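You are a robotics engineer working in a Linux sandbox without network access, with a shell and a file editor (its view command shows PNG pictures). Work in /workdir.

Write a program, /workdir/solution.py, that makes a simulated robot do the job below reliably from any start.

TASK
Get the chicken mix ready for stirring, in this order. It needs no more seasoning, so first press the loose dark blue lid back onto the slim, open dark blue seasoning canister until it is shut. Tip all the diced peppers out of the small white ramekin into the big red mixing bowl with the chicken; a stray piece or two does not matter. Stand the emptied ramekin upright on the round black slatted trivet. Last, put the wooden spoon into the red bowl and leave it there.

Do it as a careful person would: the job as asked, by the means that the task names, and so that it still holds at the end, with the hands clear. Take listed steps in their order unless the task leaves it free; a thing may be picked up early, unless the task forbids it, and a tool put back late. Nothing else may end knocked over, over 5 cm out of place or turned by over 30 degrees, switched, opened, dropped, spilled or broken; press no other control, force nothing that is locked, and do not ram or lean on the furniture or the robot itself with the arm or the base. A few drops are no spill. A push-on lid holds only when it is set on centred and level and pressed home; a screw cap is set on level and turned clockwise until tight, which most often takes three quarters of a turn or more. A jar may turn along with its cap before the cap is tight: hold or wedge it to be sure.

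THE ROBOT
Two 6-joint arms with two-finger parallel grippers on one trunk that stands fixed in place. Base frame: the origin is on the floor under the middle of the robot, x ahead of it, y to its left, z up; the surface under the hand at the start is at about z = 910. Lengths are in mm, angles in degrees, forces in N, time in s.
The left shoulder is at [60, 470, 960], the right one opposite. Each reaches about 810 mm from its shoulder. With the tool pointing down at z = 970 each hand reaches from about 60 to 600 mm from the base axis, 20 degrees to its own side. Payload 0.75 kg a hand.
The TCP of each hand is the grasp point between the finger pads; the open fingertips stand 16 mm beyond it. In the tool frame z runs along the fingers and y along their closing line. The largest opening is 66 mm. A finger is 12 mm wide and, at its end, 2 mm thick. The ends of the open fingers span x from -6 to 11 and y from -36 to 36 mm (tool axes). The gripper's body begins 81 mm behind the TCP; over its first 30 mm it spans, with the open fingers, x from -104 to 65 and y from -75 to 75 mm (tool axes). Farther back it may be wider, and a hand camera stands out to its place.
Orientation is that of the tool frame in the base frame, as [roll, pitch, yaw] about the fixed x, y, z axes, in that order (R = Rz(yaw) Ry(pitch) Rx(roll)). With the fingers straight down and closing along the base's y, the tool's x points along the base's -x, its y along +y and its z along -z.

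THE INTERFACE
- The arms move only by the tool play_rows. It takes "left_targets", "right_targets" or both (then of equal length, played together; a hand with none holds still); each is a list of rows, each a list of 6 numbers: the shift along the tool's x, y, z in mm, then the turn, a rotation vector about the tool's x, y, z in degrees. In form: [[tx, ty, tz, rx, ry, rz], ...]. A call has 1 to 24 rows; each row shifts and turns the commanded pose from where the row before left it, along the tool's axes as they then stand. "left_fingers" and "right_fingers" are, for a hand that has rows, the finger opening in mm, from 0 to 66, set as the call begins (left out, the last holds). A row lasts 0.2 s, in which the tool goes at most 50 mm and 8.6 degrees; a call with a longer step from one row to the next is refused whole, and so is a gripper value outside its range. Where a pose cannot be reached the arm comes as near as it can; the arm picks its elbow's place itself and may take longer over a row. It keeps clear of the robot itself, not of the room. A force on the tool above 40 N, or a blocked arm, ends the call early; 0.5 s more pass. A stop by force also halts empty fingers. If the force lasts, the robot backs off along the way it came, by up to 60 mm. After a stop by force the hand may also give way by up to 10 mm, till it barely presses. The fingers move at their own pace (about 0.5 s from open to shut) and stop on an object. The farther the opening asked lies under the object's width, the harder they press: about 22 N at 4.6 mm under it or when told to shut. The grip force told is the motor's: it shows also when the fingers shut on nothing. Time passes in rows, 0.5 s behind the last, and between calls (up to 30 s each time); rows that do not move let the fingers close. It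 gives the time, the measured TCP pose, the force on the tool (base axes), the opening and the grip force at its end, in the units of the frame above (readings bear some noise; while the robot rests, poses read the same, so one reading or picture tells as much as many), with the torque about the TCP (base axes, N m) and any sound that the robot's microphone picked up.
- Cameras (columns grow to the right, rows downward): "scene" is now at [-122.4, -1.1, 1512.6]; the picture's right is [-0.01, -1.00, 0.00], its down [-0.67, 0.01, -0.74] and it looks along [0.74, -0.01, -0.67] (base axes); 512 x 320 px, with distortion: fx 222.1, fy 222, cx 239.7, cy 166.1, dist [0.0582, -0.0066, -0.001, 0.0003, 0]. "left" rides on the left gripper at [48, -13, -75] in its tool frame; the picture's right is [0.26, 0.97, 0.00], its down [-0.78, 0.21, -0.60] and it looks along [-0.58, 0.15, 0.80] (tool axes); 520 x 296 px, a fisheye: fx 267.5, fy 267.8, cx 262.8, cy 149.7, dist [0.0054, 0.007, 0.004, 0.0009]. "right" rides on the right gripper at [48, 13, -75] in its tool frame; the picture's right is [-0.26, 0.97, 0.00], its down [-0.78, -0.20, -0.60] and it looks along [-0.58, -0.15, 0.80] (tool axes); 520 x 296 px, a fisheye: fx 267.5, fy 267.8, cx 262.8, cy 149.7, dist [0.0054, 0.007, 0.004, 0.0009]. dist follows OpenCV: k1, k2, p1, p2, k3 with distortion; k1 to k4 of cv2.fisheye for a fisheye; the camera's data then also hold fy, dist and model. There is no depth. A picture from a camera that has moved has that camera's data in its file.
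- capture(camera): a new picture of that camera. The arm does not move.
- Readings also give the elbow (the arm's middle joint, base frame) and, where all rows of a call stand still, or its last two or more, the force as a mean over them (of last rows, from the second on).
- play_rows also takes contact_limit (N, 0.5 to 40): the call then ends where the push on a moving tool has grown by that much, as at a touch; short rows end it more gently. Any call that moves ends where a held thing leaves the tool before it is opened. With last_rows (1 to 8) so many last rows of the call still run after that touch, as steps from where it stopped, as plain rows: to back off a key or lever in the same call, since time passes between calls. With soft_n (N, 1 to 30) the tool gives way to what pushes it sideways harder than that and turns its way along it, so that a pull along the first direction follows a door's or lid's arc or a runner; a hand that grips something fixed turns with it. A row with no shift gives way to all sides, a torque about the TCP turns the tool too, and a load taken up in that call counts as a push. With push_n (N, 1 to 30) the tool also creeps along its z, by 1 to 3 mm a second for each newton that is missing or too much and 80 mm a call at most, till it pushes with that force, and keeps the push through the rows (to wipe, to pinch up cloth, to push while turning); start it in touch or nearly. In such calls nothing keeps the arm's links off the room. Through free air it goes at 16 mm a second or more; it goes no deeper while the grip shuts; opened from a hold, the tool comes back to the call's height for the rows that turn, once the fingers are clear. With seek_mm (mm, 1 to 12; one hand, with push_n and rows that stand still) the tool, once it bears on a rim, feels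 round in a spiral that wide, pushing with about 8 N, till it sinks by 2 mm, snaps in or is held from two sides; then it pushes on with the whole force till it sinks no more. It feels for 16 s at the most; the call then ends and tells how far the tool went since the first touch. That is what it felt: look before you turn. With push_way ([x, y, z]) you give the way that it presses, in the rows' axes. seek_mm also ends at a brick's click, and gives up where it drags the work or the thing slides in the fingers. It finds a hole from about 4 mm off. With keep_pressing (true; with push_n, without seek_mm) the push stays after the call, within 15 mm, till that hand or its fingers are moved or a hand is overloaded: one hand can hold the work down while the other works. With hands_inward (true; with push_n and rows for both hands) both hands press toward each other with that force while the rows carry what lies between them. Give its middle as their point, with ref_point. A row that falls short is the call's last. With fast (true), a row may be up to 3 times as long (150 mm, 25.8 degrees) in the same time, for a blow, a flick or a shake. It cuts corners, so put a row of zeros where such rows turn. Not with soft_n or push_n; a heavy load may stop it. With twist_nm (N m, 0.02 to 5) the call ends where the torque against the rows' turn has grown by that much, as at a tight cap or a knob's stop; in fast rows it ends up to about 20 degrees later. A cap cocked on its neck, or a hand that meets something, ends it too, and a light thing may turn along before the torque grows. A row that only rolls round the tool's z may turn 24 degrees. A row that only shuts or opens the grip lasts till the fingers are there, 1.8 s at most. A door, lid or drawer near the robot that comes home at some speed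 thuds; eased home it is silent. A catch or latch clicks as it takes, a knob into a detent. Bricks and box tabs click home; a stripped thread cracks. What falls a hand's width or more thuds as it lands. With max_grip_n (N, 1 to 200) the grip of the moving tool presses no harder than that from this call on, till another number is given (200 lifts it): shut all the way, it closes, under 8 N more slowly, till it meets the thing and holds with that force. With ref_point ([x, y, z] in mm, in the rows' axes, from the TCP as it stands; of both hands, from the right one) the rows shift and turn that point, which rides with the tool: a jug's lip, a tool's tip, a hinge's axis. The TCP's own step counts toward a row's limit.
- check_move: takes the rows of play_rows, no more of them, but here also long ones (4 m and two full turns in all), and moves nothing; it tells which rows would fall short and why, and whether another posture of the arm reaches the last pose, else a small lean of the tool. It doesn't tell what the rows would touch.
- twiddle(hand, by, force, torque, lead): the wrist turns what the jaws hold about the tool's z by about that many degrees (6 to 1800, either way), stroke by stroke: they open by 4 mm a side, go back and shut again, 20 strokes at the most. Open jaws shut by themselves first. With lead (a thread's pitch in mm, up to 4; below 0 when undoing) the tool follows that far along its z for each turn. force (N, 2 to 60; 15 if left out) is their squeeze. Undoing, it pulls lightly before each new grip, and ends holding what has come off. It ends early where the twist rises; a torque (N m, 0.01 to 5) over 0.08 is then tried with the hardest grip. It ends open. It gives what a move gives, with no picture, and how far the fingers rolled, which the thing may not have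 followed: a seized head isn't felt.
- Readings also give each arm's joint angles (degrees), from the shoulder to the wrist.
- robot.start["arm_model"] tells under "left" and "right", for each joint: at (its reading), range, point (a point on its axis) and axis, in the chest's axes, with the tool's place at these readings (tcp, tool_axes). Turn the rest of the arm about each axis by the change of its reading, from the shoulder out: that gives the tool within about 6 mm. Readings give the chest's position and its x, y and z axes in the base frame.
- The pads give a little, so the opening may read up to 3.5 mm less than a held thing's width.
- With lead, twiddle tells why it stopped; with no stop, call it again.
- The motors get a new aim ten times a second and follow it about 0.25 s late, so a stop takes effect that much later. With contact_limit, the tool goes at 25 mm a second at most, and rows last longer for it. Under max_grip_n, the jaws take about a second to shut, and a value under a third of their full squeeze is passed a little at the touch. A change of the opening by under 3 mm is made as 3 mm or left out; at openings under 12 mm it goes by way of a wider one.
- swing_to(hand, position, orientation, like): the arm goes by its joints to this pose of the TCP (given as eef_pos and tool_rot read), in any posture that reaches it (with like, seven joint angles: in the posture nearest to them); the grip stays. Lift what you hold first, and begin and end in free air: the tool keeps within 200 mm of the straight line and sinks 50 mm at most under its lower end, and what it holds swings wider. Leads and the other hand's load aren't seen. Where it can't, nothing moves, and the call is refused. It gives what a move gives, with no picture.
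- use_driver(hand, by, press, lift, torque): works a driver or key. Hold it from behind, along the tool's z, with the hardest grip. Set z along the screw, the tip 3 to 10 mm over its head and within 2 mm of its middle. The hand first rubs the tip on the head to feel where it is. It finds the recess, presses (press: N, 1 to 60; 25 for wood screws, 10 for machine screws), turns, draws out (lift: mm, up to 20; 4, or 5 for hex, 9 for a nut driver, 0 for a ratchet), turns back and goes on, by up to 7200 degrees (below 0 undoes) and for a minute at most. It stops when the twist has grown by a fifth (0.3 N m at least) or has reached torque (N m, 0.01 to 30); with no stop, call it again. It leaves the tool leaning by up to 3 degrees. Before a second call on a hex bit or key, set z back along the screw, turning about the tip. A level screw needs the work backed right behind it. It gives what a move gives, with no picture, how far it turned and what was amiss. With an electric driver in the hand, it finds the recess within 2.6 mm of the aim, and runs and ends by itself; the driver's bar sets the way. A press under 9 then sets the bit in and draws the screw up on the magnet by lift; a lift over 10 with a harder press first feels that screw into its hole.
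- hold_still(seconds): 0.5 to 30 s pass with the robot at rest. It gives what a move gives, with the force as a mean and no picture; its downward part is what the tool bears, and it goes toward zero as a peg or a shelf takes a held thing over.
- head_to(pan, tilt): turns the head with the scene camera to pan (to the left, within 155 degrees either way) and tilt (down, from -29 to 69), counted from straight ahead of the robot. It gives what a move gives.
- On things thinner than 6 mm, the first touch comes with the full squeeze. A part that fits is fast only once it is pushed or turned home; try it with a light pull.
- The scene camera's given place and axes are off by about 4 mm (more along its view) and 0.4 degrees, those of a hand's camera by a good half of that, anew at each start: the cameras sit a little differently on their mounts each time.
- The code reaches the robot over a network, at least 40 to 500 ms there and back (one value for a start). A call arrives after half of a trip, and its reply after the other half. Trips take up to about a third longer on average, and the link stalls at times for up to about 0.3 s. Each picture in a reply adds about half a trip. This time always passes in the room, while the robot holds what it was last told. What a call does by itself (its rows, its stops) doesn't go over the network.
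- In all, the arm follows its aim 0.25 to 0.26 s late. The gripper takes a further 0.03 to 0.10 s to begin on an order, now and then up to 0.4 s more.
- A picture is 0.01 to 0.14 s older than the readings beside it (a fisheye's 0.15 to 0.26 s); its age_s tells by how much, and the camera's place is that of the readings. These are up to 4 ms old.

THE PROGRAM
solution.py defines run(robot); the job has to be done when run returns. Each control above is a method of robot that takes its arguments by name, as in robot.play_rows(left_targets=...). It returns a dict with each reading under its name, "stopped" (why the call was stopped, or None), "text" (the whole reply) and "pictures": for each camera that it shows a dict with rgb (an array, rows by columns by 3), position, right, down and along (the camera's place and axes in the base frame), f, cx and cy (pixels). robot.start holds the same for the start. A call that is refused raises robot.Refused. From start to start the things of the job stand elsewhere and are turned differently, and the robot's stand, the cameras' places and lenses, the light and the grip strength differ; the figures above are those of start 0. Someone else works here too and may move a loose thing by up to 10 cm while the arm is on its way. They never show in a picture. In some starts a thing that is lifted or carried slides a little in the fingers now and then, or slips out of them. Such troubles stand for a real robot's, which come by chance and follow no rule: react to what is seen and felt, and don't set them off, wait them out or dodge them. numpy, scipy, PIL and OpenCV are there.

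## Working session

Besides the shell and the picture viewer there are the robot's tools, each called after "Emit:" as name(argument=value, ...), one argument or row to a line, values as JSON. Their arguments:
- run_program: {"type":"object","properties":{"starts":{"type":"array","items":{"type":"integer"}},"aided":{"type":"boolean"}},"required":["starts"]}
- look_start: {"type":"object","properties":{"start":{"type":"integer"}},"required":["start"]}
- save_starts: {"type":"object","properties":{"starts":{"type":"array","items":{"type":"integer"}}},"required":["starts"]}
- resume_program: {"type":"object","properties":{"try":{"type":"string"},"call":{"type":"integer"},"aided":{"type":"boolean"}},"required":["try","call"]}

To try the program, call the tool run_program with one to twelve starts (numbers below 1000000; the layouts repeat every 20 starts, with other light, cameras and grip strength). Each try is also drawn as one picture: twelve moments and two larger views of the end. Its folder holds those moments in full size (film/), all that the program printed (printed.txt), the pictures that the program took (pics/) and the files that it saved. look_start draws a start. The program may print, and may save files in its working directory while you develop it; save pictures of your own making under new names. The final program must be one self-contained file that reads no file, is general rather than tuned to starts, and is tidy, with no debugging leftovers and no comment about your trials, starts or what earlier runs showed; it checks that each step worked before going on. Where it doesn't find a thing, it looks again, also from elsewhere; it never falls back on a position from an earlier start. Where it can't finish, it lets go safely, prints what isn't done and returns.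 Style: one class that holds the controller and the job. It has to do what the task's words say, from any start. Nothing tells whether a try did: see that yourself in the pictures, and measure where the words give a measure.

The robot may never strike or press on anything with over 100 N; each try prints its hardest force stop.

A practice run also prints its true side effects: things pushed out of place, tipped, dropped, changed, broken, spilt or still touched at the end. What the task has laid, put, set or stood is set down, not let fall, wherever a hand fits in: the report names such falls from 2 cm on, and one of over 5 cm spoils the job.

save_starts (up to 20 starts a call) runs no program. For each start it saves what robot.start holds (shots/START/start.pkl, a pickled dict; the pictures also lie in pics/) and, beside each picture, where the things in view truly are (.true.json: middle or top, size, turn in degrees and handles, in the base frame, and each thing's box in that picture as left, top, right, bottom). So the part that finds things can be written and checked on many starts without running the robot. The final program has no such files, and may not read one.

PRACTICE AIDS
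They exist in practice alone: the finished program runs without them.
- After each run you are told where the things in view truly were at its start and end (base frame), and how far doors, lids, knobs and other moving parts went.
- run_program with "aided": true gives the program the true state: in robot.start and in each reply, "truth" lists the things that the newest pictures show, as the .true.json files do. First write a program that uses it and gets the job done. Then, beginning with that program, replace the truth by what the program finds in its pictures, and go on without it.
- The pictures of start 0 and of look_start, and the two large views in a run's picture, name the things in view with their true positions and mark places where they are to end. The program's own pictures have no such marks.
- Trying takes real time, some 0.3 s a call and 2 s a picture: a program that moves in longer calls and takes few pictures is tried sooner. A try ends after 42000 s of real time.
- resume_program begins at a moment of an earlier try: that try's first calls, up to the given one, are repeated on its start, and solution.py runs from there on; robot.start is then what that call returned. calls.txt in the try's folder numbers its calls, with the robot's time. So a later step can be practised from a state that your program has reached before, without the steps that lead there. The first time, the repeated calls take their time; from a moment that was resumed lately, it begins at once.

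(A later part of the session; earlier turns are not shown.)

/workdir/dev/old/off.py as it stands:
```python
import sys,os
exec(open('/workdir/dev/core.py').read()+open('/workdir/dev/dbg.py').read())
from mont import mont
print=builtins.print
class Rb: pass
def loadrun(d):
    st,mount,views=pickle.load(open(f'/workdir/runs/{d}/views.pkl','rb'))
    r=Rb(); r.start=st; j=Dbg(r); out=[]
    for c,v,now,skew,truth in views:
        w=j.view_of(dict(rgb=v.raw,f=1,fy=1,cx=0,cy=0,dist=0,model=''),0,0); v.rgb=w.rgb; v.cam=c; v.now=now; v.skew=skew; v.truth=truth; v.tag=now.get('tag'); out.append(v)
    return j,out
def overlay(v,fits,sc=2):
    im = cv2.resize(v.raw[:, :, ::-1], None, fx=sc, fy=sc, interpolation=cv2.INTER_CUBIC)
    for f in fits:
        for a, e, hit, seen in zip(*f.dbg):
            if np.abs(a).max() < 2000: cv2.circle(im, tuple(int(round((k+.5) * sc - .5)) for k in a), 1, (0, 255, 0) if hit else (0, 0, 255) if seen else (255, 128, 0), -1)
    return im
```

```bash
cd /workdir/dev; sed -n 1,340p p3_job.py
```

```text
    # ---------------------------------------------------------------- finding things

    def views(self):
        """Pictures of the worktop for as long as they are wanted: from the head, then with it turned, then from the free hands."""
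        yield self.look("scene")
        free = [hand for hand, arm in self.arm.items() if not arm.load]
        for hand in free:
            self.park(hand)
        for pan, tilt in ((0, 50), (-30, 45), (30, 45)):
            self.call("head_to", pan=pan, tilt=tilt)
            view = self.look("scene")
            self.call("head_to", pan=0, tilt=42)
            yield view
        for hand, ahead in product(free, (400.0, 520.0, 280.0)):
            pose = np.array([ahead, 0.5 * self.arm[hand].shoulder[1], CLEAR_HEIGHT]), leaning(0.0, 36.0, 180.0)
            self.travel(hand, *pose, self.choose(hand, [(0, None, [pose])])[1], fingers=66)
            view = self.look(hand)
            self.park(hand)
            yield view

    def survey(self, *names):
        """Finds things on the worktop, about their last places first."""
        missing = list(names)
        for view in self.views():
            for name in tuple(missing):
                found = name in self.at and self.spot(view, name, self.at[name] * (1, 1, 0) + WORKTOP * Z, 150)
                found = found or self.spot(view, name, MIDDLE, 700)
                if found and (found.score > 0.8 or not view.on_hand):  # from close by, the real thing is unmistakable
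                    self.surveyed[name] = found.pos = found.pos * (1, 1, 0) + WORKTOP * Z
                    self.note(name, found)
                    missing.remove(name)
            if not missing:
                return
        raise RuntimeError("can't see the " + " or the ".join(missing))

    def has_moved(self, name):
        """Whether the head's camera, looking past the arm, shows a big thing away from its last place."""
        found = self.spot(self.look("scene"), name, self.at[name], 130)
        if found and np.linalg.norm(found.pos - self.at[name]) > 22:
            self.note(name, found)
            return True
        return False

    def note(self, name, found):
        self.at[name], self.axes[name] = found.pos, found.rot

    def best_fit(self, view, name, starts, spread):
        """The fit of a thing's outline that matches best, from these poses."""
        best = None
        for start, reaches in product(starts, ((10, 5, 3, 2), (20, 12, 6, 3, 2))):
            found = self.fit(view, lambda eye: self.outline(name, eye), *start, spread, reaches)
            best = found if not best or found.match > best.match else best
            if best.match > 0.9:
                break
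        return best

    def sight(self, hand, name, search=0.0, view=None):
        """Measures a thing with a hand's camera, searching that far about its last place; gives how far it was off.

        The things stand level on the worktop, so what the picture says to the contrary goes to correct the arm."""
        view = view or self.look(hand)
        rim = (10.0 if name == "spoon" else SIZE[name][1]) * Z
        starts = [(self.at[name] + rim, self.axes["spoon"] if name == "spoon" else np.eye(3))]
        seen = search and self.spot(view, name, self.at[name], search)
        if seen:
            starts += [(view.pos + far * (seen.pos + rim - view.pos), seen.rot) for far in (1.0, 1.15, 0.87)]
        elif search and name == "ramekin":  # when empty, it has no colour to be spotted by
            starts += [(starts[0][0] + (x, y, 0), np.eye(3)) for x, y in product((0, 22, -22, 44, -44), repeat=2)]
        shift, tilt = (10.0, 3.0) if search else (2.5, 1.0)
        found = self.best_fit(view, name, starts, [shift, shift, shift, tilt, tilt, 5.0 if name == "spoon" else 0.01])
        if found.match < (0.6 if search else 0.35):
            raise RuntimeError("the %s can't be made out" % name)
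        pos, rot = self.pose(hand)
        point, axes = rot.T @ (found.pos - pos), rot.T @ found.rot
        if search and name != "spoon" and name in self.surveyed:
            place = self.surveyed[name] + rim
            moved = np.linalg.norm((found.pos - place)[:2]) > 35  # then only its height and tilt tell about the arm
            if not moved or found.match > 0.85:
                self.calibrate(hand, point, axes[:, 2], place, [1000.0 if moved else 12.0] * 2 + [2.5, 1.0, 1.0])
            pos, rot = self.pose(hand)
            view.pos, view.rot = self.camera_pose(hand)
        found.pos, found.rot = pos + rot @ point - rim, rot @ axes
        off = np.linalg.norm(found.pos - self.at[name])
        self.note(name, found)
        return off

    def find(self, hand, name):
        """Sights a thing on arriving over it, looking again from higher up and either side if need be; gives how far it was off."""
        pos, rot = self.pose(hand)
        for aside in (0, 45, -45):
            if aside:
                self.move(hand, self.above(hand, pos + aside * rot[:, 1], rot, pos[2] + 40))
            with suppress(RuntimeError):
                off = self.sight(hand, name, 130)
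                if off < 45:
                    return off
                break
        raise RuntimeError("the %s is not where it was" % name)

    # ---------------------------------------------------------------- holding things

    def hand_for(self, name):
        return "left" if self.at[name][1] > 0 else "right"

    def take_up(self, hand, name, opening, play, rim, axes=np.eye(3)):
        """Notes how a thing sits in the hand that has shut on it, the opening that frees it, and how it may swing about x and y."""
        arm, (pos, rot) = self.arm[hand], self.pose(hand)
        self.surveyed.pop(name, None)
        arm.load = SimpleNamespace(name=name, opening=opening, play=play, taken_at=self.joints(hand) - arm.offsets,
                                   pos=rot.T @ (rim - pos), rot=rot.T @ axes)
        if not self.holds(hand):
            raise RuntimeError("the fingers have missed the %s" % name)

    def holds(self, hand):
        """Whether the fingers still have the thing; a grip that has gone slack is shut again first."""
        if self.now[hand + "_finger_force"] < 3.0:
            self.grip(hand, 0)
        return self.now[hand + "_width"] > 1.0 and self.now[hand + "_finger_force"] > 3.0

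    def check_load(self, hand):
        """Looks how the held thing sits in the fingers now."""
        load = self.arm[hand].load
        if not self.holds(hand):
            raise RuntimeError("the %s has slipped out" % load.name)
        view = self.look(hand)
        pos, rot = self.pose(hand)
        swings = sorted({(x * load.play[0], y * load.play[1], 0) for x, y in product(range(-2, 3), range(-4, 5))}, key=np.linalg.norm)
        starts = [(pos + rot @ (PINCH + turn(swing) @ (load.pos - PINCH)), rot @ turn(swing) @ load.rot) for swing in swings]
        spread = 5.0 if load.name == "ramekin" else 3.0
        found = self.best_fit(view, load.name, starts, [spread] * 5 + [spread if load.name == "spoon" else 0.01])
        if found.match > 0.5:
            load.pos, load.rot = rot.T @ (found.pos - pos), rot.T @ found.rot
        elif load.name == "lid":
            raise RuntimeError("the lid hangs askew in the fingers")
        return view

    def let_go(self, hand):
        """Opens the fingers and draws them away from the thing."""
        load, self.arm[hand].load = self.arm[hand].load, None
        self.grip(hand, load.opening)
        if self.now[hand + "_finger_force"] > 2.0:
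            # The gripper leaves out very small changes, so the opening is asked for again from farther in.
            self.grip(hand, self.now[hand + "_width"] - 3.5)
            self.grip(hand, load.opening)
        pos, rot = self.pose(hand)
        away = -unit(rot[:, 2] * (1, 1, 0)) if load.name == "lid" else Z
        self.move(hand, (pos + 38 * away, rot), step=7)

    def put_back(self, hand):
        """Sets what the hand still holds down where it came from; what has slipped out is expected beneath the hand."""
        load = self.arm[hand].load
        if self.holds(hand):
            taken_at = load.taken_at + self.arm[hand].offsets
            pos, rot, _ = self.forward(hand, taken_at)
            way = self.lifting_lid(hand, pos, rot)[::-1] if load.name == "lid" else [(pos + 12 * Z, rot)]
            if np.linalg.norm((self.pose(hand)[0] - way[0][0])[:2]) > 15:
                self.rise(hand, 1090.0, step=15)
                here, turned = self.pose(hand)
                if np.linalg.norm(turn_between(turned, rot)) > 60:  # a hand that has rolled over must go back the way it came
                    self.move(hand, (here, self.forward(hand, (self.joints(hand) + taken_at) / 2)[1]), (here, way[0][1]))
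                self.move(hand, self.above(hand, *way[0], 1090.0), step=20)
            self.move(hand, *way, step=10)
            self.move(hand, (pos + Z, rot), step=3)
        pos, rot = self.pose(hand)
        self.at[load.name] = (pos + rot @ load.pos) * (1, 1, 0) + WORKTOP * Z
        self.let_go(hand)

    # ---------------------------------------------------------------- the lid
    # The lid is wider than the jaws open, so it is slid part way over the worktop's edge and taken by its faces.

    @staticmethod
    def raking(centre, heading, lean, ahead, up):
        """The pose that has the fingertips so far beyond and above a point, to pull it against the heading."""
        rot = leaning(heading, lean)
        return centre + ahead * flat(heading) + up * Z - rot @ HEEL, rot

    @staticmethod
    def edgewise(hand, tips, heading, pitch):
        """The pose with the fingers nearly level, one above the other, and the camera on the upper side."""
        rot = leaning(heading, 90.0 - pitch, 90.0 if hand == "right" else -90.0)
        return tips - rot @ TIP, rot

    def lifting_lid(self, hand, pos, rot):
        """The way up and in from the edge, on which the hand comes level. Taken backwards, it lays even a drooping lid flat."""
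        axis = np.sign(self.arm[hand].shoulder[1]) * rot[:, 0]
        return [(pos + (ahead, 0, up), turn(axis, tilt) @ rot) for ahead, up, tilt in ((0, 12, 0), (25, 28, 8), (45, 62, 16))]

    def put_lid_on(self):
        for _ in range(8):
            self.clear_hands()
            self.survey("canister", "bowl")
            hand, inside = self.hand_for("canister"), self.lid_inside()
            inward = abs(self.arm[hand].shoulder[1] - self.at["lid"][1])
            if inside < 22 and 210 < inward < 400:
                self.take_lid(hand)
                return self.set_lid(hand)
            self.pull_lid(hand, (17 if inside < 60 and 210 < inward < 400 else 38) - inside)
        raise RuntimeError("the lid won't come to the worktop's edge")

    def lid_inside(self):
        """Finds the loose lid, and tells how far its middle lies behind the worktop's front edge, the last steep rise in brightness."""
        for view in self.views():
            self.hide(view, self.at["canister"] + np.vstack([rings(0, 33), rings(110, 33)]))
            seen = self.spot(view, "lid", MIDDLE, 700)
            top = seen and self.best_fit(view, "lid", [(seen.pos + 7 * Z, np.eye(3))], [3, 3] + [0.01] * 4)
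            if top and top.match > 0.75:
                break
        else:
            raise RuntimeError("can't see the lid")
        lid = self.at["lid"] = self.surveyed["lid"] = top.pos - 7 * Z
        steps, sides = np.arange(170.0 - lid[0], 25.0), np.r_[-120:-44:5, 45:121:5]
        light = -self.sample(self.shade(view, "darkness"), self.project(view, lid + steps[:, None, None] * X + sides[:, None] * Y))
        rise = gaussian_filter1d(np.median(np.log(light + 0.02), axis=1), 2.0, order=1)
        steep = np.flatnonzero(rise > 0.02)
        if not len(steep):
            raise RuntimeError("can't see the worktop's edge")
        steep = steep[steep > steep[-1] - 12]
        inside = -steps[steep[rise[steep].argmax()]]
        self.edge = lid[0] - inside
        return inside

    def lid_room(self, a, b):
        """The least gap between the lid and the canister or the bowl's foot, on the way from a to b."""
        way = np.linspace(a, b, 15)
        return min(np.hypot(*(way - self.at[name]).T[:2]).min() - apart for name, apart in (("canister", 67), ("bowl", 110)))

    def lid_shifts(self, hand, forward):
        """The free ways for the lid, with their costs: to the edge where the hand can get at it, or round what is in the way."""
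        lid, shoulder = self.at["lid"], self.arm[hand].shoulder[1]
        places = [(20 * (inward < 235), np.array([lid[0] + forward, shoulder - np.sign(shoulder) * inward, lid[2]]))
                  for inward in (*range(240, 381, 35), np.clip(abs(shoulder - lid[1]), 220, 390))]
        goal = places[0][1]
        for place in lid + circle(80, 0, np.arange(90, 271, 30)):
            if place[0] > goal[0]:
                places.append((120 + 0.1 * np.linalg.norm(goal - place) + 2 * max(40 - self.lid_room(place, goal), 0), place))
        return [(cost + 0.05 * np.linalg.norm(place - lid), place - lid) for cost, place in places
                if self.lid_room(lid, place) > min(self.lid_room(lid, lid) - 2, 12)]

    def pull_lid(self, hand, forward):
        """Pulls the lid on with the open fingers hooked behind it or, where there is no room for that, with the shut ones on it."""
        def options(hook, offsets):
            for (cost, shift), offset, lean in product(self.lid_shifts(hand, forward), offsets, range(0, 49, 12)):
                lid, heading = self.at["lid"], heading_of(-shift) + offset
                poses = [self.raking(lid + part * shift, heading, lean, 32 * hook, 0) for part in np.linspace(0, 1, 8)]
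                cost += 0.3 * abs(offset) + 0.1 * lean + 70 * (1 - hook)
                yield cost, (hook, shift, heading, lean), [self.raking(lid, heading, lean, -10 - lean, 60), *poses]

        def at(part, ahead, up):
            return self.raking(self.at["lid"] + part * shift, heading, lean, ahead * hook, up)

        (hook, shift, heading, lean), q = self.choose(hand, [*options(1, range(-24, 25, 12)), *options(0, range(-120, 121, 30))])
        self.travel(hand, *self.raking(self.at["lid"], heading, lean, -10 - lean, 60), q, fingers=44)
        if self.find(hand, "lid") < 22:
            self.move(hand, at(0, 38, 25), at(0, 38, 10), fingers=44 * hook)
            self.move(hand, at(0, 38, 0), step=4)
            for part in np.linspace(0, 1, 2 + int(np.linalg.norm(shift) / 45)):
                up = self.pose(hand)[0][2] - at(part, 29, 0)[0][2]
                self.move(hand, at(part, 29, max(up - (2 if hook else 5), -1)), step=4 + 0.04 * np.linalg.norm(shift))
            self.move(hand, at(1, 35, up + 3), at(1, 35, 28), step=10)
            self.at["lid"] = self.at["lid"] + shift

    def take_lid(self, hand):
        side = -np.sign(self.arm[hand].shoulder[1])

        def at(back, up, aside):
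            return self.edgewise(hand, self.at["lid"] + turn(Z, -12 * side) @ (-back, aside * side, 3.5 + up), -12 * side, 14.0)

        _, q = self.choose(hand, [(0, None, [at(75, 35, 0), at(20, 0, 0)])])
        self.travel(hand, *at(75, 35, 0), q, fingers=66)
        view = self.look(hand)
        self.sight(hand, "lid", 80, view)
        upside_down = self.lid_shows_skirt(view)
        if self.at["lid"][0] > self.edge + 34:
            raise RuntimeError("the lid has been moved")
        self.settle(hand, *at(56, 18, 8), 1.5, 1, fingers=36)
        self.sight(hand, "lid", 30)
        self.settle(hand, *at(44, 0, 7), 1.2, 2, fingers=24)
        self.sight(hand, "lid")
        self.settle(hand, *at(24, 0, 7), 1.0, 2, step=6)
        self.grip(hand, 0)
        pos, rot = self.pose(hand)
        tilt, tips = turn(rot[:, 0], 16.0 * side), pos + rot @ TIP
        centre = tilt @ ((self.at["lid"] - tips) * (1, 1, 0) + self.now[hand + "_width"] / 2 * Z)
        if upside_down:
            centre, tilt = centre - 7 * tilt[:, 2], tilt @ turn(X, 180)
        self.take_up(hand, "lid", 46, (8, 0), tips + centre, tilt)
        self.move(hand, *self.lifting_lid(hand, pos, rot), step=10)
        self.check_load(hand)

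    def lid_shows_skirt(self, view):
        """Whether the lid lies upside down: the inside of its far skirt then makes a band much darker than its middle."""
        top, axes = self.at["lid"] + 7 * Z, self.axes["lid"]
        far = heading_of((top - view.pos) @ axes) + np.arange(-50.0, 51.0, 4.0)
        band, middle = (-np.median(self.sample(self.shade(view, "darkness"), self.project(view, top + points @ axes.T)))
                        for points in (circle(33, -2.5, far), circle(14, 0, far)))
        return band < 0.5 * middle

    def set_lid(self, hand):
        """Lays the lid on the canister's rim, short of the middle so that the lower finger stays outside the wall."""
        load, (pos, start) = self.arm[hand].load, self.pose(hand)
        upside_down = (start @ load.rot)[2, 2] < 0
        lookout = (70, 80, 16) if upside_down else (20, 65)  # rolled over, the camera rides low and needs more distance

        def at(back, up, aside=0.0):
            rot = self.edgewise(hand, 0.0, heading, 5.0)[1] @ turn(Z, 180.0 * upside_down)
            rot = turn(np.degrees(np.cross(rot @ load.rot[:, 2], Z))) @ rot
            short = 35.0 + back - flat(heading) @ rot @ (load.pos - TIP)
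            return self.at["canister"] + (110 + up) * Z - short * flat(heading) + rot @ (aside * X - load.pos), rot

        def sight_canister(search):
            view = self.check_load(hand)
            pos, rot = self.pose(hand)
            self.hide(view, pos + (load.pos + np.vstack([rings(0, 35), rings(-7, 35)]) @ load.rot.T) @ rot.T)
            return self.sight(hand, "canister", search, view)

        high, options = (pos + 10 * X) * (1, 1, 0) + (WORKTOP + 150) * Z, []
        for heading, roll in product(range(-40, 41, 10), (90, -90) if upside_down else (0,)):
            way = [(high, start), (high, start @ turn(Z, roll)), at(*lookout)]
            options.append((0.2 * abs(heading), (heading, way), [*way, at(0, 7), at(30, 7)]))
        (heading, way), _ = self.choose(hand, options, self.joints(hand))
        self.move(hand, *way)
        if sight_canister(130) > 12:
            self.move(hand, at(*lookout))
            sight_canister(40)
        self.settle(hand, *at(0, 32), 1.5, 1)
        if upside_down:
            self.check_load(hand)
        else:
            sight_canister(0)
        for back in np.array([0, 4, 8]) + 2 * upside_down:
            self.settle(hand, *at(back, 7), 1.0, 2, step=5)
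            height = self.pose(hand)[0][2]
            self.grip(hand, 22)
            if self.pose(hand)[0][2] < height + 2.5:
                return self.let_go(hand)
            self.grip(hand, 0)  # the lower finger has met the rim and lifted the hand
            self.move(hand, at(back, 17), at(back + 4, 17), step=4)
            self.check_load(hand)
        raise RuntimeError("the lower finger keeps meeting the canister's rim")
```

```bash
cd /workdir/dev; sed -n 341,680p p3_job.py; cat p9_run.py
```

```text
    def lid_is_on(self):
        """Whether the head's camera shows the canister with the lid on it rather than open."""
        self.clear_hands()
        if "canister" not in self.at:
            return False
        place = self.at["lidded canister"] = self.at["canister"] * (1, 1, 0) + WORKTOP * Z
        if self.spot(self.look("scene"), "canister", place, 130):
            return False
        self.survey("lidded canister")
        self.at["canister"] = self.at["lidded canister"]
        return True

    def look_down_on_lid(self, hand):
        """Measures the lid on the canister from straight above; gives the shift that would centre it, if the rim shows beside it."""
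        def over(heading):
            rot = leaning(heading, -22.0)
            return self.at["lid"] + 160 * Z - rot @ self.arm[hand].camera[0], rot

        self.at["lid"] = self.at["canister"] * (1, 1, 0) + (WORKTOP + 106.5) * Z
        bearing, around = self.bearing(hand, self.at["lid"]), np.arange(0, 360, 3.0)
        heading, q = self.choose(hand, [(0.1 * abs(turned - 225), bearing + turned, [over(bearing + turned)]) for turned in range(0, 360, 15)])
        self.travel(hand, *over(heading), q, fingers=66)
        for _ in range(3):
            view, last = self.look(hand), self.at["lid"]
            seen = self.spot(view, "lid", last, 130)
            if not seen:
                raise RuntimeError("the lid is not on the canister")
            ray = seen.pos + 7 * Z - view.pos
            self.at["lid"] = view.pos + ray * (last[2] + 7 - view.pos[2]) / ray[2] - 7 * Z
            if np.linalg.norm(self.at["lid"] - last) < 25:
                break
            self.move(hand, over(heading))
        top = self.fit(view, lambda eye: [self.arc("coolness", 34.7, -2.0, around)], self.at["lid"] + 7 * Z, np.eye(3), [4, 4, 8, 2, 2, 0.01])
        if top.match < 0.3:
            raise RuntimeError("the lid is not on the canister")
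        self.at["lid"], self.at["canister"] = top.pos - 7 * Z, top.pos - 113.5 * Z
        shifts = np.vstack([circle(radius, 0.0, around) for radius in np.arange(2, 23, 0.7)])
        rim, beyond = (self.sample(self.shade(view, "warmth"), self.project(view, top.pos + shifts[:, None] + circle(radius, -5.5, around)))
                       for radius in (31.8, 35.0))
        brass = ramp(rim - np.maximum(beyond, 0), 0.03, 0.18).sum(1)
        return shifts[brass > 0.9 * brass.max()].mean(0) if brass.max() > 7 else None

    def high_side(self, hand):
        """The heading of the side on which the lid rides high and bares the canister's brass rim, or None if none shows."""
        def beside(heading):
            rot = leaning(heading, 35.0)
            return self.at["lid"] + 22 * Z - 52 * flat(heading) - rot @ TIP, rot

        sides, bared = [], []
        for wanted in (80, -50):
            heading, q = self.choose(hand, [(abs(heading - wanted), heading, [beside(heading)]) for heading in range(-90, 91, 10)])
            self.travel(hand, *beside(heading), q)
            view = self.look(hand)
            facing = heading_of(view.pos - self.at["lid"]) + np.arange(-50.0, 51.0, 5.0)
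            pixels = self.project(view, self.at["lid"] + circle(32.6, 0, facing) + np.arange(-9, 11, 0.25)[:, None, None] * Z)
            seen = self.sample(view.free, pixels, "constant").min(0) > 0.9
            sides.extend(facing[seen])
            bared.extend(0.25 * (self.sample(self.shade(view, "wood"), pixels) > 0.5).sum(0)[seen])
        if np.sum(bared) < 6:
            return None
        headings = np.arange(0.0, 360.0, 5.0)
        expected = np.clip(0.5 + 6 * np.cos(np.radians(headings[:, None] - sides)), 0, 5)
        return headings[((np.minimum(bared, 5) - expected) ** 2).sum(1).argmin()]

    def nudge_lid(self, hand, shift):
        """Pushes the lid on by that shift with the edge of the shut fingers; much more would rock the canister and unseat the lid."""
        def at(ahead, up):
            corner, flare = (HEEL, 12.0) if roll else (TOE, 20.0)
            rot, overhang = leaning(heading_of(shift), lean, roll), 11 * np.tan(np.radians(max(flare - lean, 0)))
            return self.at["lid"] + up * Z + (ahead - 34.3 - overhang) * unit(shift) - rot @ corner, rot

        stroke, options = np.linalg.norm(shift) + 2.0, []
        for lean, roll in product(range(-15, 36, 10), (0, 180)):
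            options.append((0.4 * abs(lean - (15 if roll else 25)) + 10 * (not roll), (lean, roll), [at(10, 30), at(-10, -9), at(stroke, -6)]))
        (lean, roll), q = self.choose(hand, options)
        self.travel(hand, *at(10, 30), q, fingers=66)
        tilted = turn(np.cross(unit(shift), Z), min(3 + 0.6 * stroke, 10.5))
        top = self.best_fit(self.look(hand), "lid", [(self.at["lid"] + 7 * Z, tilted)], [5, 5, 3, 2, 2, 0.01])
        if top.match < 0.45:
            raise RuntimeError("the lid can't be made out")
        self.at["lid"] = top.pos - 9 * Z
        self.move(hand, at(-11, 28), fingers=0, rest=3)
        self.settle(hand, *at(-9, -8), 1.0, 2, step=8)
        self.settle(hand, *at(stroke, -6), 1.2, 1, step=2)
        self.move(hand, at(stroke - 14, -7), step=2)
        self.at["canister"] = self.at["lid"] + shift - 106.5 * Z

    def press_lid(self, hand, most):
        """Presses on the lid's middle, ever harder up to that force, until it snaps home."""
        def at(up):
            rot = leaning(self.bearing(hand, self.at["lid"]), lean)
            return self.at["lid"] + (8 + up) * Z - rot @ HEEL, rot

        options = []
        for lean in (15, 25, 35):
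            options.append((0.2 * lean, lean, [at(30), at(0)]))
        lean, q = self.choose(hand, options)
        self.travel(hand, *at(30), q, fingers=0)
        self.settle(hand, *at(10), 1.2, 2)
        self.move(hand, at(0), step=3)
        for force in (9, 15, 20, 23, 26, 29, 32):
            if self.snapped or force > most or np.linalg.norm(self.now[hand + "_ft_force"]) > 35:
                break
            self.press(hand, *at(0), *np.linspace(force - 5, force, 5))
        self.move(hand, at(22), step=5)

    def shut_canister(self):
        if not self.snapped and not self.lid_is_on():
            self.put_lid_on()
        hand = self.hand_for("canister")
        presses = 0
        for _ in range(10):
            if self.snapped:
                return
            shift = self.look_down_on_lid(hand)
            if shift is None:
                heading = self.high_side(hand)
                if heading is None and presses % 3 < 2:
                    self.press_lid(hand, 32 if presses else 20)
                    presses += 1
                    continue
                presses += heading is None
                shift = 4 * flat(heading or 0.0)
            self.nudge_lid(hand, shift)
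        raise RuntimeError("the lid has not snapped home")

    # ---------------------------------------------------------------- the ramekin
    # It is pinched by its wall, with the hand's camera looking into it, and is tipped by rolling the hand over.

    @staticmethod
    def pinch(foot, heading, side, up=0.0):
        """The pose that pinches the wall of a ramekin standing at 'foot', which then is on that side (left: 1) of the fingers."""
        rot = leaning(heading, 45.0, 180.0)
        return foot + turn(Z, heading) @ (9.0, -46.0 * side, 58.0 - 19.0 + up) - rot @ TIP, rot

    def pouring(self, hand, start, rim, axes, lean=97.0):
        """The ways from the pose 'start' to tip a ramekin over the bowl, up to that lean; its rim and axes are given in the tool's."""
        bowl, shape = self.at["bowl"], rim + np.vstack([rings(0, 49), rings(-58, 45)]) @ axes.T
        bearing, side = self.bearing(hand, bowl), -np.sign(rim[1])
        for short, offset in product((0, 20, 40, 60), range(-90, 91, 15)):
            poses = []
            for part in np.linspace(0, 1, 7):
                rot = leaning(bearing + offset, 45 + (lean - 45) * part ** 1.5, 180 * (1 - side * part))
                height = WORKTOP + 112 - min((BODY @ rot.T)[:, 2].min() - 21, (shape @ rot.T)[:, 2].min() - 30 * (1 - 2 * part))
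                poses.append(((bowl - short * (1.5 - part) * flat(bearing) - rot @ rim) * (1, 1, 0) + height * Z, rot))
            yield 0.5 * short + 0.1 * abs(offset), poses, [self.above(hand, *start, poses[0][0][2]), *poses]

    def standing(self, hand, start, rim, axes):
        """The ways to stand a held ramekin on the trivet, from the pose 'start'."""
        level = turn(np.degrees(np.cross(start[1] @ axes[:, 2], Z))) @ start[1]
        for yaw in range(-120, 121, 15):
            rot = turn(Z, yaw) @ level
            pos = self.at["trivet"] + (18 + 58) * Z - rot @ rim
            outward = abs((pos - TOOL_LENGTH * rot[:, 2])[1]) - abs(self.arm[hand].shoulder[1])
            yield 0.1 * abs(yaw) + 0.3 * max(outward, 0), (pos, rot), [(pos * (1, 1, 0) + start[0][2] * Z, rot), (pos, rot)]

    def take_ramekin(self):
        def uses(grip):
            pos, rot = self.pinch(foot, *grip)
            return self.pouring(hand, (pos, rot), rot.T @ (foot + 58 * Z - pos), rot.T)

        hand = self.hand_for("ramekin")
        foot, options = self.at["ramekin"], []
        for offset, side in product(range(-100, 101, 10), (1, -1)):
            heading = self.bearing(hand, foot) + offset
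            poses = [self.pinch(foot - 55 * flat(heading), heading, side, 70), self.pinch(foot, heading, side)]
            options.append((0.1 * abs(offset), (heading, side), poses))
        (heading, side), q = self.choose_grip(hand, options, uses)
        self.travel(hand, *self.pinch(foot - 55 * flat(heading), heading, side, 70), q, fingers=18)
        self.find(hand, "ramekin")
        self.settle(hand, *self.pinch(self.at["ramekin"], heading, side, 33), 1.5, 1)
        self.sight(hand, "ramekin", 40)
        self.settle(hand, *self.pinch(self.at["ramekin"], heading, side, 25), 1.0, 2)
        self.move(hand, self.pinch(self.at["ramekin"], heading, side), step=5)
        self.grip(hand, 0)
        self.take_up(hand, "ramekin", 18, (9, 10), self.at["ramekin"] + 58 * Z)
        self.move(hand, self.pinch(self.at["ramekin"], heading, side, 20), step=5)
        self.check_load(hand)

    def peppers_left(self, hand):
        """The share of the upright ramekin's inside that is coloured; one piece makes about 0.01."""
        view, load = self.check_load(hand), self.arm[hand].load
        pos, rot = self.pose(hand)
        inside = np.vstack([circle(radius, 0.0, np.arange(0, 360, 100 / radius)) for radius in np.arange(1, 43, 1.7)])
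        pixels = self.project(view, pos + (load.pos + inside @ load.rot.T) @ rot.T)
        seen = self.sample(view.free, pixels, "constant") > 0.9
        return (self.sample(self.shade(view, "pepper"), pixels)[seen] > 0.6).mean()

    def pour(self, hand, lean):
        """Rolls the ramekin over above the bowl, and back."""
        load = self.arm[hand].load
        for _ in range(3):
            poses, _ = self.choose(hand, self.pouring(hand, self.pose(hand), load.pos, load.rot, lean), self.joints(hand))
            self.move(hand, self.above(hand, *self.pose(hand), poses[0][0][2]), poses[0], step=20, swing=4)
            if not self.has_moved("bowl"):
                break
        self.check_load(hand)
        self.tipped = True
        self.move(hand, *poses[1:], step=12, swing=3.5, rest=6)
        self.move(hand, *poses[-2::-1], step=20)

    def tip_peppers(self):
        self.clear_hands()
        self.survey("bowl", "trivet")
        if not self.tipped:  # from afar, the ramekin is known only by its peppers
            self.survey("ramekin")
        self.take_ramekin()
        hand = self.hand_for("ramekin")
        self.rise(hand, 1100.0, step=15)
        self.survey("bowl")
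        for lean, allowed in ((97, 0.003), (120, 0.003), (130, 0.02)):  # a ramekin that has swung in the fingers needs more lean
            self.pour(hand, lean)
            if self.peppers_left(hand) < allowed:
                return
        raise RuntimeError("peppers are still in the ramekin")

    def stand_ramekin(self):
        hand = self.hand_for("ramekin")
        if not self.arm[hand].load:
            self.take_ramekin()
            self.rise(hand, 1100.0, step=15)
        load = self.arm[hand].load
        self.check_load(hand)
        self.survey("trivet")
        for _ in range(3):
            (pos, rot), _ = self.choose(hand, self.standing(hand, self.pose(hand), load.pos, load.rot), self.joints(hand))
            self.move(hand, self.above(hand, pos, rot, self.pose(hand)[0][2]), step=25)
            if not self.has_moved("trivet"):
                break
        self.move(hand, (pos + 25 * Z, rot), step=20)
        self.check_load(hand)
        rot = turn(np.degrees(np.cross(rot @ load.rot[:, 2], Z))) @ rot
        self.lower(hand, self.at["trivet"] + (18 + 58) * Z - rot @ load.pos, rot, 12.0)
        self.at["ramekin"] = self.pose(hand)[0] + rot @ load.pos - 58 * Z
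        self.let_go(hand)
        if self.sight(hand, "ramekin") > 20:
            raise RuntimeError("the ramekin doesn't stand where it was set")
        self.park(hand)
        if not self.spot(self.look("scene"), "ramekin on the trivet", self.at["trivet"], 130):
            raise RuntimeError("the ramekin is not on the trivet")

    # ---------------------------------------------------------------- the spoon

    def spoon_grip(self, along, flip, lean, roll, up=0.0):
        """The pose that holds the handle so far from the head, leaning along the handle and rolled about it."""
        axes = turn(Z, heading_of(self.axes["spoon"][:, 0]))
        rot = axes @ turn(X, roll) @ leaning(0.0, lean, flip)
        return self.at["spoon"] + axes @ (-along, 0, 10) + (9.0 - TIP[2]) * rot[:, 2] - TIP[0] * rot[:, 0] + up * Z, rot

    def laying(self, hand, start, head, axes):
        """The ways to carry a held spoon over everything and lay it with its head on the food and its handle on the bowl's rim."""
        for yaw, roll, aside in product(range(0, 360, 15), range(-45, 46, 15), (0, 30, -30, 55, -55)):
            spoon = turn(Z, yaw) @ turn(Y, 20.0) @ turn(X, roll)
            rest = self.at["bowl"] + turn(Z, yaw) @ (-np.sqrt(133 ** 2 - aside ** 2), aside, 112 + 6)
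            rot = spoon @ axes.T
            pos = rest + 160 * spoon[:, 0] - rot @ head
            cost = 1.2 * abs(roll) + 0.4 * abs(aside) + 0.03 * np.linalg.norm(turn_between(start[1], rot))
            poses = [self.above(hand, *start, pos[2] + 110), self.above(hand, pos, rot, pos[2] + 110), (pos, rot)]
            yield cost, poses, poses

    def take_spoon(self, hand):
        def uses(grip):
            pos, rot = self.spoon_grip(*grip)
            return self.laying(hand, (pos, rot), rot.T @ (self.at["spoon"] + 10 * Z - pos), rot.T @ self.axes["spoon"])

        options = [(0.2 * (grip[0] - 88) + 0.2 * abs(grip[2]) + 0.8 * abs(grip[3]), grip, [self.spoon_grip(*grip, up) for up in (60, 0)])
                   for grip in product((88, 125), (0, 180), range(-30, 46, 15), range(-24, 25, 8))]
        grip, q = self.choose_grip(hand, options, uses)
        self.travel(hand, *self.above(hand, *self.spoon_grip(*grip), 1030.0), q, fingers=28)
        self.find(hand, "spoon")
        self.settle(hand, *self.spoon_grip(*grip, 30), 1.5, 1)
        self.sight(hand, "spoon", 30)
        self.lower(hand, *self.spoon_grip(*grip, 3), 5.0)
        self.grip(hand, 0)
        self.take_up(hand, "spoon", 28, (0, 7), self.at["spoon"] + 10 * Z, self.axes["spoon"])
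        self.move(hand, self.spoon_grip(*grip, 30), step=6)
        self.check_load(hand)

    def spoon_is_in(self):
        self.clear_hands()
        self.survey("bowl")
        return self.spot(self.look("scene"), "spoon in the bowl", self.at["bowl"], 84) is not None

    def lay_spoon(self):
        if self.spoon_is_in():
            return
        self.survey("spoon")
        hand = self.hand_for("spoon")
        self.take_spoon(hand)
        load = self.arm[hand].load
        self.rise(hand, 1100.0, step=20)
        self.check_load(hand)
        self.has_moved("bowl")
        for _ in range(3):
            poses, _ = self.choose(hand, self.laying(hand, self.pose(hand), load.pos, load.rot), self.joints(hand))
            self.move(hand, *poses[:2], step=25)
            if not self.has_moved("bowl"):
                break
        self.check_load(hand)
        self.lower(hand, *poses[2], 14.0)
        self.let_go(hand)
        if not self.spoon_is_in():
            raise RuntimeError("the spoon doesn't lie in the bowl")

    # ---------------------------------------------------------------- the job

    def clear_hands(self):
        """Sets down whatever is still held and takes both hands back to where they started."""
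        for hand, arm in self.arm.items():
            for _ in range(3):
                try:
                    if arm.load:
                        self.put_back(hand)
                    self.park(hand)
                    break
                except RuntimeError as trouble:
                    print("while clearing the %s hand: %s" % (hand, trouble))

    def attempt(self, words, step):
        """Tries a step up to six times, and tells whether it worked."""
        for _ in range(6):
            try:
                step()
                return True
            except RuntimeError as trouble:
                print("could not %s: %s" % (words, trouble))
                self.clear_hands()
        return False

    def run(self):
        steps = [("shut the canister", self.shut_canister), ("tip the peppers into the bowl", self.tip_peppers),
                 ("stand the ramekin on the trivet", self.stand_ramekin), ("put the spoon into the bowl", self.lay_spoon)]
        while steps and self.attempt(*steps[0]):
            steps.pop(0)
        self.clear_hands()
        print("not done: " + "; ".join(words for words, _ in steps) if steps else "done")
def run(robot):
    Cook(robot).run()
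```

```bash
cd /workdir; ls runs/082_start1001 runs/082_start1001/* | head -120; cat dev/e21.py; cat dev/t_sw.py; cat dev/off.py
```

```text
runs/082_start1001/calls.txt
runs/082_start1001/d03_ramekin.jpg
runs/082_start1001/d04_ramekin.jpg
runs/082_start1001/d05_held.jpg
runs/082_start1001/d08_held.jpg
runs/082_start1001/d09_held.jpg
runs/082_start1001/d11_held.jpg
runs/082_start1001/d12_held.jpg
runs/082_start1001/d14_held.jpg
runs/082_start1001/d15_held.jpg
runs/082_start1001/d17_ramekin.jpg
runs/082_start1001/d18_ramekin.jpg
runs/082_start1001/d20_ramekin.jpg
runs/082_start1001/d21_ramekin.jpg
runs/082_start1001/d22_held.jpg
runs/082_start1001/d24_ramekin.jpg
runs/082_start1001/d25_ramekin.jpg
runs/082_start1001/d26_ramekin.jpg
runs/082_start1001/d27_held.jpg
runs/082_start1001/d30_held.jpg
runs/082_start1001/d31_held.jpg
runs/082_start1001/d32_held.jpg
runs/082_start1001/d35_held.jpg
runs/082_start1001/d36_ramekin.jpg
runs/082_start1001/film.png
runs/082_start1001/log.txt
runs/082_start1001/printed.txt
runs/082_start1001/solution.py
runs/082_start1001/views.pkl

runs/082_start1001:
calls.txt
d03_ramekin.jpg
d04_ramekin.jpg
d05_held.jpg
d08_held.jpg
d09_held.jpg
d11_held.jpg
d12_held.jpg
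d14_held.jpg
d15_held.jpg
d17_ramekin.jpg
d18_ramekin.jpg
d20_ramekin.jpg
d21_ramekin.jpg
d22_held.jpg
d24_ramekin.jpg
d25_ramekin.jpg
d26_ramekin.jpg
d27_held.jpg
d30_held.jpg
d31_held.jpg
d32_held.jpg
d35_held.jpg
d36_ramekin.jpg
film
film.png
log.txt
pics
printed.txt
solution.py
views.pkl

runs/082_start1001/film:
00_0s.png
01_11s.png
02_28s.png
03_54s.png
04_76s.png
05_102s.png
06_133s.png
07_164s.png
08_197s.png
09_227s.png
10_260s.png
11_293s.png

runs/082_start1001/pics:
000_left.json
000_left.png
000_right.json
000_right.png
000_scene.json
000_scene.png
002_scene.json
002_scene.png
004_scene.json
004_scene.png
006_scene.json
006_scene.png
011_left.json
011_left.png
015_left.json
015_left.png
022_left.json
022_left.png
026_scene.json
026_scene.png
029_scene.json
029_scene.png
031_left.json
031_left.png
041_left.json
041_left.png
045_scene.json
045_scene.png
047_left.json
047_left.png
057_left.json
057_left.png
061_scene.json
061_scene.png
063_left.json
063_left.png
073_left.json
073_left.png
087_scene.json
087_scene.png
091_left.json
091_left.png
class E(Dbg):
    def pour(s, hand, lean):
        log('POUR', lean); super().pour(hand, 74 if lean == 97 else lean)
    def run(s):
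        s.survey('canister')
        s.attempt('tip', s.tip_peppers) and s.attempt('stand', s.stand_ramekin)
        s.clear_hands()
EXP = E
exec(open('off.py').read())
import json, cv2, time
c,V=load('076_start1001'); s=V[49]; enter(c,s); base=dict(vars(c.arm['left'].load))
ims=[]
for n in (149,154):
    P='/workdir/runs/073_start1001/pics/%d_left'%n
    pic=json.load(open(P+'.json')); pic['rgb']=cv2.imread(P+'.png')[:,:,::-1]
    c.now['left_width']=5.0; c.call=lambda name,**a:{'pictures':{'left':pic}}
    view=c.look('left'); pos,rot=c.pose('left'); load=types.SimpleNamespace(**base)
    for ry,sp in ((2,3),(4,6),(4,12)):
        t=time.time()
        swings=sorted({(x*9,y*10,0) for x,y in product(range(-2,3),range(-ry,ry+1))},key=np.linalg.norm)
        starts=[(pos+rot@(TIP+turn(sw)@(load.pos-TIP)),rot@turn(sw)@load.rot) for sw in swings]
        f=c.best_fit(view,'ramekin',starts,[sp]*5+[.01]); R=rot.T@f.rot
        print(n,ry,sp,'match %.2f'%f.match,rot.T@(f.pos-pos),'alpha %.0f side %.0f'%(np.degrees(np.arctan2(R[0,2],-R[2,2])),57*R[1,2]),'%.1fs'%(time.time()-t))
        im=cv2.resize(pic['rgb'][:,:,::-1],None,fx=2,fy=2,interpolation=cv2.INTER_CUBIC)[:400,:700].copy()
        for r,h,col in ((44.2,0,(0,255,0)),(49,-1,(255,255,0)),(36,-52,(0,0,255))):
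            for a in c.project(view,f.pos+circle(r,h,np.arange(0,360,4.))@f.rot.T): cv2.circle(im,tuple(int(round(k*2+.5)) for k in a),1,col,-1)
        ims.append(im)
cv2.imwrite('m.png',np.vstack([np.hstack(ims[:3]),np.hstack(ims[3:])]))
# offline helpers: load a run's views with the current code
import pickle, sys, types, numpy as np
src = ''.join(open('/workdir/dev/' + f).read() for f in ('p0_head.py', 'p1_arm.py', 'p2_see.py', 'p3_job.py'))
exec(src)
np.set_printoptions(precision=1, suppress=True, linewidth=220)
def rv(R): return Rotation.from_matrix(R).as_rotvec(degrees=True)
def load(run):
    start, views = pickle.load(open('/workdir/runs/%s/views.pkl' % run, 'rb'))
    c = Cook(types.SimpleNamespace(start=start))
    out = []
    for cam, v, now, arms, truth, at in views:
        pic = dict(rgb=v.raw, f=v.focus[0], fy=v.focus[1], cx=v.centre[0], cy=v.centre[1], dist=v.dist, model='fisheye' if v.on_hand else 'x')
        w = Cook.view_of(pic, v.pos, v.rot); w.free = v.free.astype(np.float32); w.raw = v.raw
        out.append(types.SimpleNamespace(cam=cam, view=w, now=now, arms=arms, truth=truth, at=at))
    return c, out
def enter(c, s):
    c.now.update(s.now); c.at = dict(s.at)
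    for h, (sk, l) in s.arms.items():
        c.arm[h].offsets = sk; c.arm[h].load = l and types.SimpleNamespace(**l)
```

```bash
cd /workdir; cat dev/dbg.py; cat dev/last.sh
```

```text
import pickle, builtins, os, traceback
np.set_printoptions(precision=1, suppress=True, linewidth=220)
_print = builtins.print
def log(*a):
    with open('log.txt', 'a') as f: _print(*a, file=f)
def print(*a): _print(*a); log('PRINT', *a)
def rv(R): return Rotation.from_matrix(R).as_rotvec(degrees=True)
TN = {'lidded canister': 'seasoning canister', 'lid': 'canister lid', 'canister': 'seasoning canister', 'ramekin': 'ramekin', 'bowl': 'mixing bowl', 'trivet': 'trivet', 'spoon': 'wooden spoon'}
class Dbg(Cook):
    n = 0; calls = 0; trace = []; long = 90; quiet = True
    def __init__(s, robot):
        s.truth = {}; s.pics = []; s.fits = []; s.tnote(robot.start)
        super().__init__(robot); s.fits = []
    def tnote(s, r):
        for t in r.get('truth') or []:
            if isinstance(t, dict) and 'name' in t: s.truth[t['name']] = t
    def T(s, n):
        t = s.truth.get(TN[n])
        if not t: return np.full(3, np.nan)
        c = np.array(t['centre'], float)
        if n == 'lid' and c[2] > 1000: return c - 3.5 * Z
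        if n == 'spoon': return c + 108.5 * flat(t['yaw']) - 12 * Z
        return c - SIZE[n.split()[-1]][1] / 2 * Z
    def tt(s, n):
        t = s.truth.get(TN[n]); return '%s %s tilt %s yaw %s' % (n, t['centre'], t['tilt'], t['yaw']) if t else ''
    def call(s, name, **a):
        r = super().call(name, **a); s.tnote(r); s.calls += 1
        if r['stopped']: log('   STOP', s.calls, name, r['stopped'][:s.long])
        extra = [l for l in r['text'].split('\n') if not l.startswith(('t:', 'left', 'right', 'chest', 'head ', 'taken', 'truth', 'stop'))]
        if extra: log('   TEXT', s.calls, extra)
        return r
    def view_of(s, picture, pos, rot):
        v = Cook.view_of(picture, pos, rot); v.raw = picture['rgb']; return v
    def look(s, c):
        for _, old, *_ in s.pics[-3:-2]: old.rgb = None; old.shades = {}; old.free = old.free.astype(np.uint8)
        v = super().look(c); s.pics.append((c, v, {k: x for k, x in s.now.items() if k not in ('pictures', 'text', 'truth')}, {h: (a.offsets, a.load and dict(vars(a.load))) for h, a in s.arm.items()}, dict(s.truth), dict(s.at))); s.fits = []; return v
    def fit(s, view, outline, *a, **k):
        f = super().fit(view, outline, *a, **k)
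        pts = np.vstack([p for _, p, _ in outline(f.rot.T @ (view.pos - f.pos))])
        s.fits.append((f.match, s.project(view, f.pos + pts @ f.rot.T), f.pos.copy(), f.rot)); return f
    def spot(s, view, name, near, reach):
        f = super().spot(view, name, near, reach); s.score = f.score if f else 0; s.last = f.pos if f else np.full(3, np.nan); return f
    def show(s, tag):
        v = s.pics[-1][1]; im = cv2.resize(v.raw[:, :, ::-1], None, fx=2, fy=2, interpolation=cv2.INTER_CUBIC)
        if s.fits:
            for a in max(s.fits, key=lambda f: f[0])[1]:
                if np.abs(a).max() < 2000: cv2.circle(im, tuple(int(round(k * 2 + .5)) for k in a), 1, (0, 255, 0), -1)
        cv2.imwrite('d%02d_%s.jpg' % (len(s.pics) - 1, tag), im)
    def st(s, h, tag=''):
        p, R = s.pose(h)
        log('%-12s c%d t=%.0f' % (tag, s.calls, s.now['t']), 'pos', p, 'lead', s.arm[h].aim[0] - p, 'F', np.array(s.now[h + '_ft_force']), 'w', s.now[h + '_width'], 'g', s.now[h + '_finger_force'], 'q', s.joints(h).round().astype(int))
    def survey(s, *names):
        super().survey(*names); log('survey c%d' % s.calls, *['%s %s %s' % (n, s.at[n][:2], (s.at[n] - s.T(n))[:2]) for n in names])
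    def sight(s, hand, name, search=0., view=None, *a, **k):
        s.score = 0; s.fits = []
        try:
            off = super().sight(hand, name, search, view, *a, **k); return off
        finally:
            s.show(name.split()[0]); log(' sight v%d' % (len(s.pics) - 1), name, s.at[name], 'err', s.at[name] - s.T(name), 'off', s.arm[hand].offsets, 'score %.2f' % s.score, 'match', '%.2f/%d' % (max([0] + [f[0] for f in s.fits]), len(s.fits)))
    def check_load(s, hand, *a, **k):
        l = s.arm[hand].load
        try: return super().check_load(hand, *a, **k)
        finally:
            s.show('held'); p, R = s.pose(hand)
            log(' load v%d' % (len(s.pics) - 1), l.name, l.pos, 'tilt', (R @ l.rot)[:2, 2] * 57.3, 'at', p + R @ l.pos, 'w', s.now[hand + '_width'], 'g', s.now[hand + '_finger_force'], 'match', '%.2f/%d' % (max([0] + [f[0] for f in s.fits]), len(s.fits)), '| true', s.tt(l.name), s.tt('canister') if l.name == 'lid' else '')
    def choose(s, hand, *a, **k):
        c, q = super().choose(hand, *a, **k); log(' choose', c if np.isscalar(c) or (isinstance(c, tuple) and len(c) == 4) else '', q.round()); return c, q
    def lower(s, hand, pos, rot, *a):
        c = s.calls; s.trace = []
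        try: super().lower(hand, pos, rot, *a)
        finally: log(' lower', s.calls - c, 'calls, end', s.pose(hand)[0] - pos, ' '.join('%.0f/%.1f/%.0f' % (w - pos[2], z - w, f) for w, z, f in s.trace))
    def peppers_left(s, hand):
        x = super().peppers_left(hand); log(' peppers %.3f' % x); return x
    def has_moved(s, n):
        a = s.at[n]; r = super().has_moved(n); log(' moved', n, r, s.last - a, 'score %.2f' % s.score); return r
    def lid_inside(s):
        i = super().lid_inside(); log(' inside %.1f true %.1f' % (i, s.T('lid')[0] - (s.T('bowl')[0] - 180)), s.at['lid'], 'score %.2f' % s.score, 'match %.2f' % s.fits[-1][0]); return i
    def travel(s, hand, *a, **k):
        super().travel(hand, *a, **k); s.st(hand, ' travel')
    def settle(s, hand, pos, rot, *a, **k):
        c = s.calls; s.first = None; super().settle(hand, pos, rot, *a, **k); s.quiet or log('   settle', s.calls - c, 'first', s.first - pos, 'end', s.pose(hand)[0] - pos)
    def move(s, hand, *p, **k):
        r = super().move(hand, *p, **k); s.first = s.pose(hand)[0]; s.trace.append((p[-1][0][2], s.first[2], s.now[hand + '_ft_force'][2]))
        if np.linalg.norm(s.first - p[-1][0]) > 4 and not r: log('   move miss', s.first - p[-1][0])
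        return r
    def grip(s, hand, o):
        super().grip(hand, o); s.st(hand, ' grip %.0f' % o)
    def press(s, hand, pos, rot, *f):
        super().press(hand, pos, rot, *f); s.st(hand, ' press %d' % f[-1])
    def mark(s, hand, tag):
        s.look(hand); s.show(tag); l, c = (s.truth[TN[n]] for n in ('lid', 'canister'))
        log(' mark v%d' % (len(s.pics) - 1), tag, 'lid-can', np.array(l['centre']) - c['centre'], 'tilt', l['tilt'], 'can', c['centre'], c['tilt'])
    def lid_shows_skirt(s, v):
        r = super().lid_shows_skirt(v); log(' upside down', r); return r
    def lidstate(s):
        l, c = (s.truth[TN[n]] for n in ('lid', 'canister')); d = np.array(l['centre']) - c['centre']
        return 'lid-can %d,%d,%d t%d high %.0f can %d,%d' % (*d, l['tilt'], heading_of(-d) % 360, *c['centre'][:2])
    def look_down_on_lid(s, hand):
        r = None
        try: r = super().look_down_on_lid(hand); return r
        finally: s.show('down'); log('LID down v%d c%d' % (len(s.pics) - 1, s.calls), 'shift', r if r is None else r[:2], 'err', (s.at['lid'] - s.T('lid')), 'match %.2f' % max([0] + [f[0] for f in s.fits]), 'score %.2f' % s.score, s.lidstate())
    def nudge_lid(s, hand, shift):
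        try: super().nudge_lid(hand, shift)
        finally: s.show('nudge'); log('LID nudge v%d' % (len(s.pics) - 1), 'err', s.at['lid'] - s.T('lid'), 'match %.2f' % max([0] + [f[0] for f in s.fits]))
    def choose_grip(s, hand, *a):
        import time; t = time.time(); g, q = super().choose_grip(hand, *a); log(' grip choice', np.round(g), q.round(), '%.1fs' % (time.time() - t)); return g, q
    def high_side(s, hand):
        h = super().high_side(hand); log('LID high', h); return h
    def save(s):
        for c, v, *_ in s.pics: v.rgb = None; v.shades = {}; v.free = v.free.astype(np.uint8)
        pickle.dump((s.robot.start, s.pics), open('views.pkl', 'wb'))
def run(robot):
    j = EXP(robot)
    try: j.run()
    except Exception: log(traceback.format_exc()[-700:])
    log('END t=%.0f calls %d' % (j.now['t'], j.calls), *[j.tt(n) for n in list(TN)[1:]]); j.save()
EXP = Dbg
class Resumed:
    """mix-in: carries on from a moment of an earlier try"""
    def __init__(s, robot):
        import types
        start, views = pickle.load(open('/workdir/runs/%s/views.pkl' % s.origin, 'rb'))
        s.real = robot
        super().__init__(types.SimpleNamespace(start=start))
        s.robot = types.SimpleNamespace(start=start, Refused=robot.Refused, **{n: getattr(robot, n) for n in ('play_rows', 'capture', 'swing_to', 'head_to', 'hold_still')})
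        s.now.update(robot.start)
        for h, a in s.arm.items(): a.aim = s.reading(h)
#!/bin/sh
# last.sh [pattern] : logs of the newest run_program call
cd /workdir; n=$(ls -dt runs/* | head -1 | sed 's/_start.*//')
for r in $(ls -d ${n}_start* | sort -V); do echo "== $r"; grep -E "${1:-.}" $r/log.txt | cut -c1-${2:-230}; done
```

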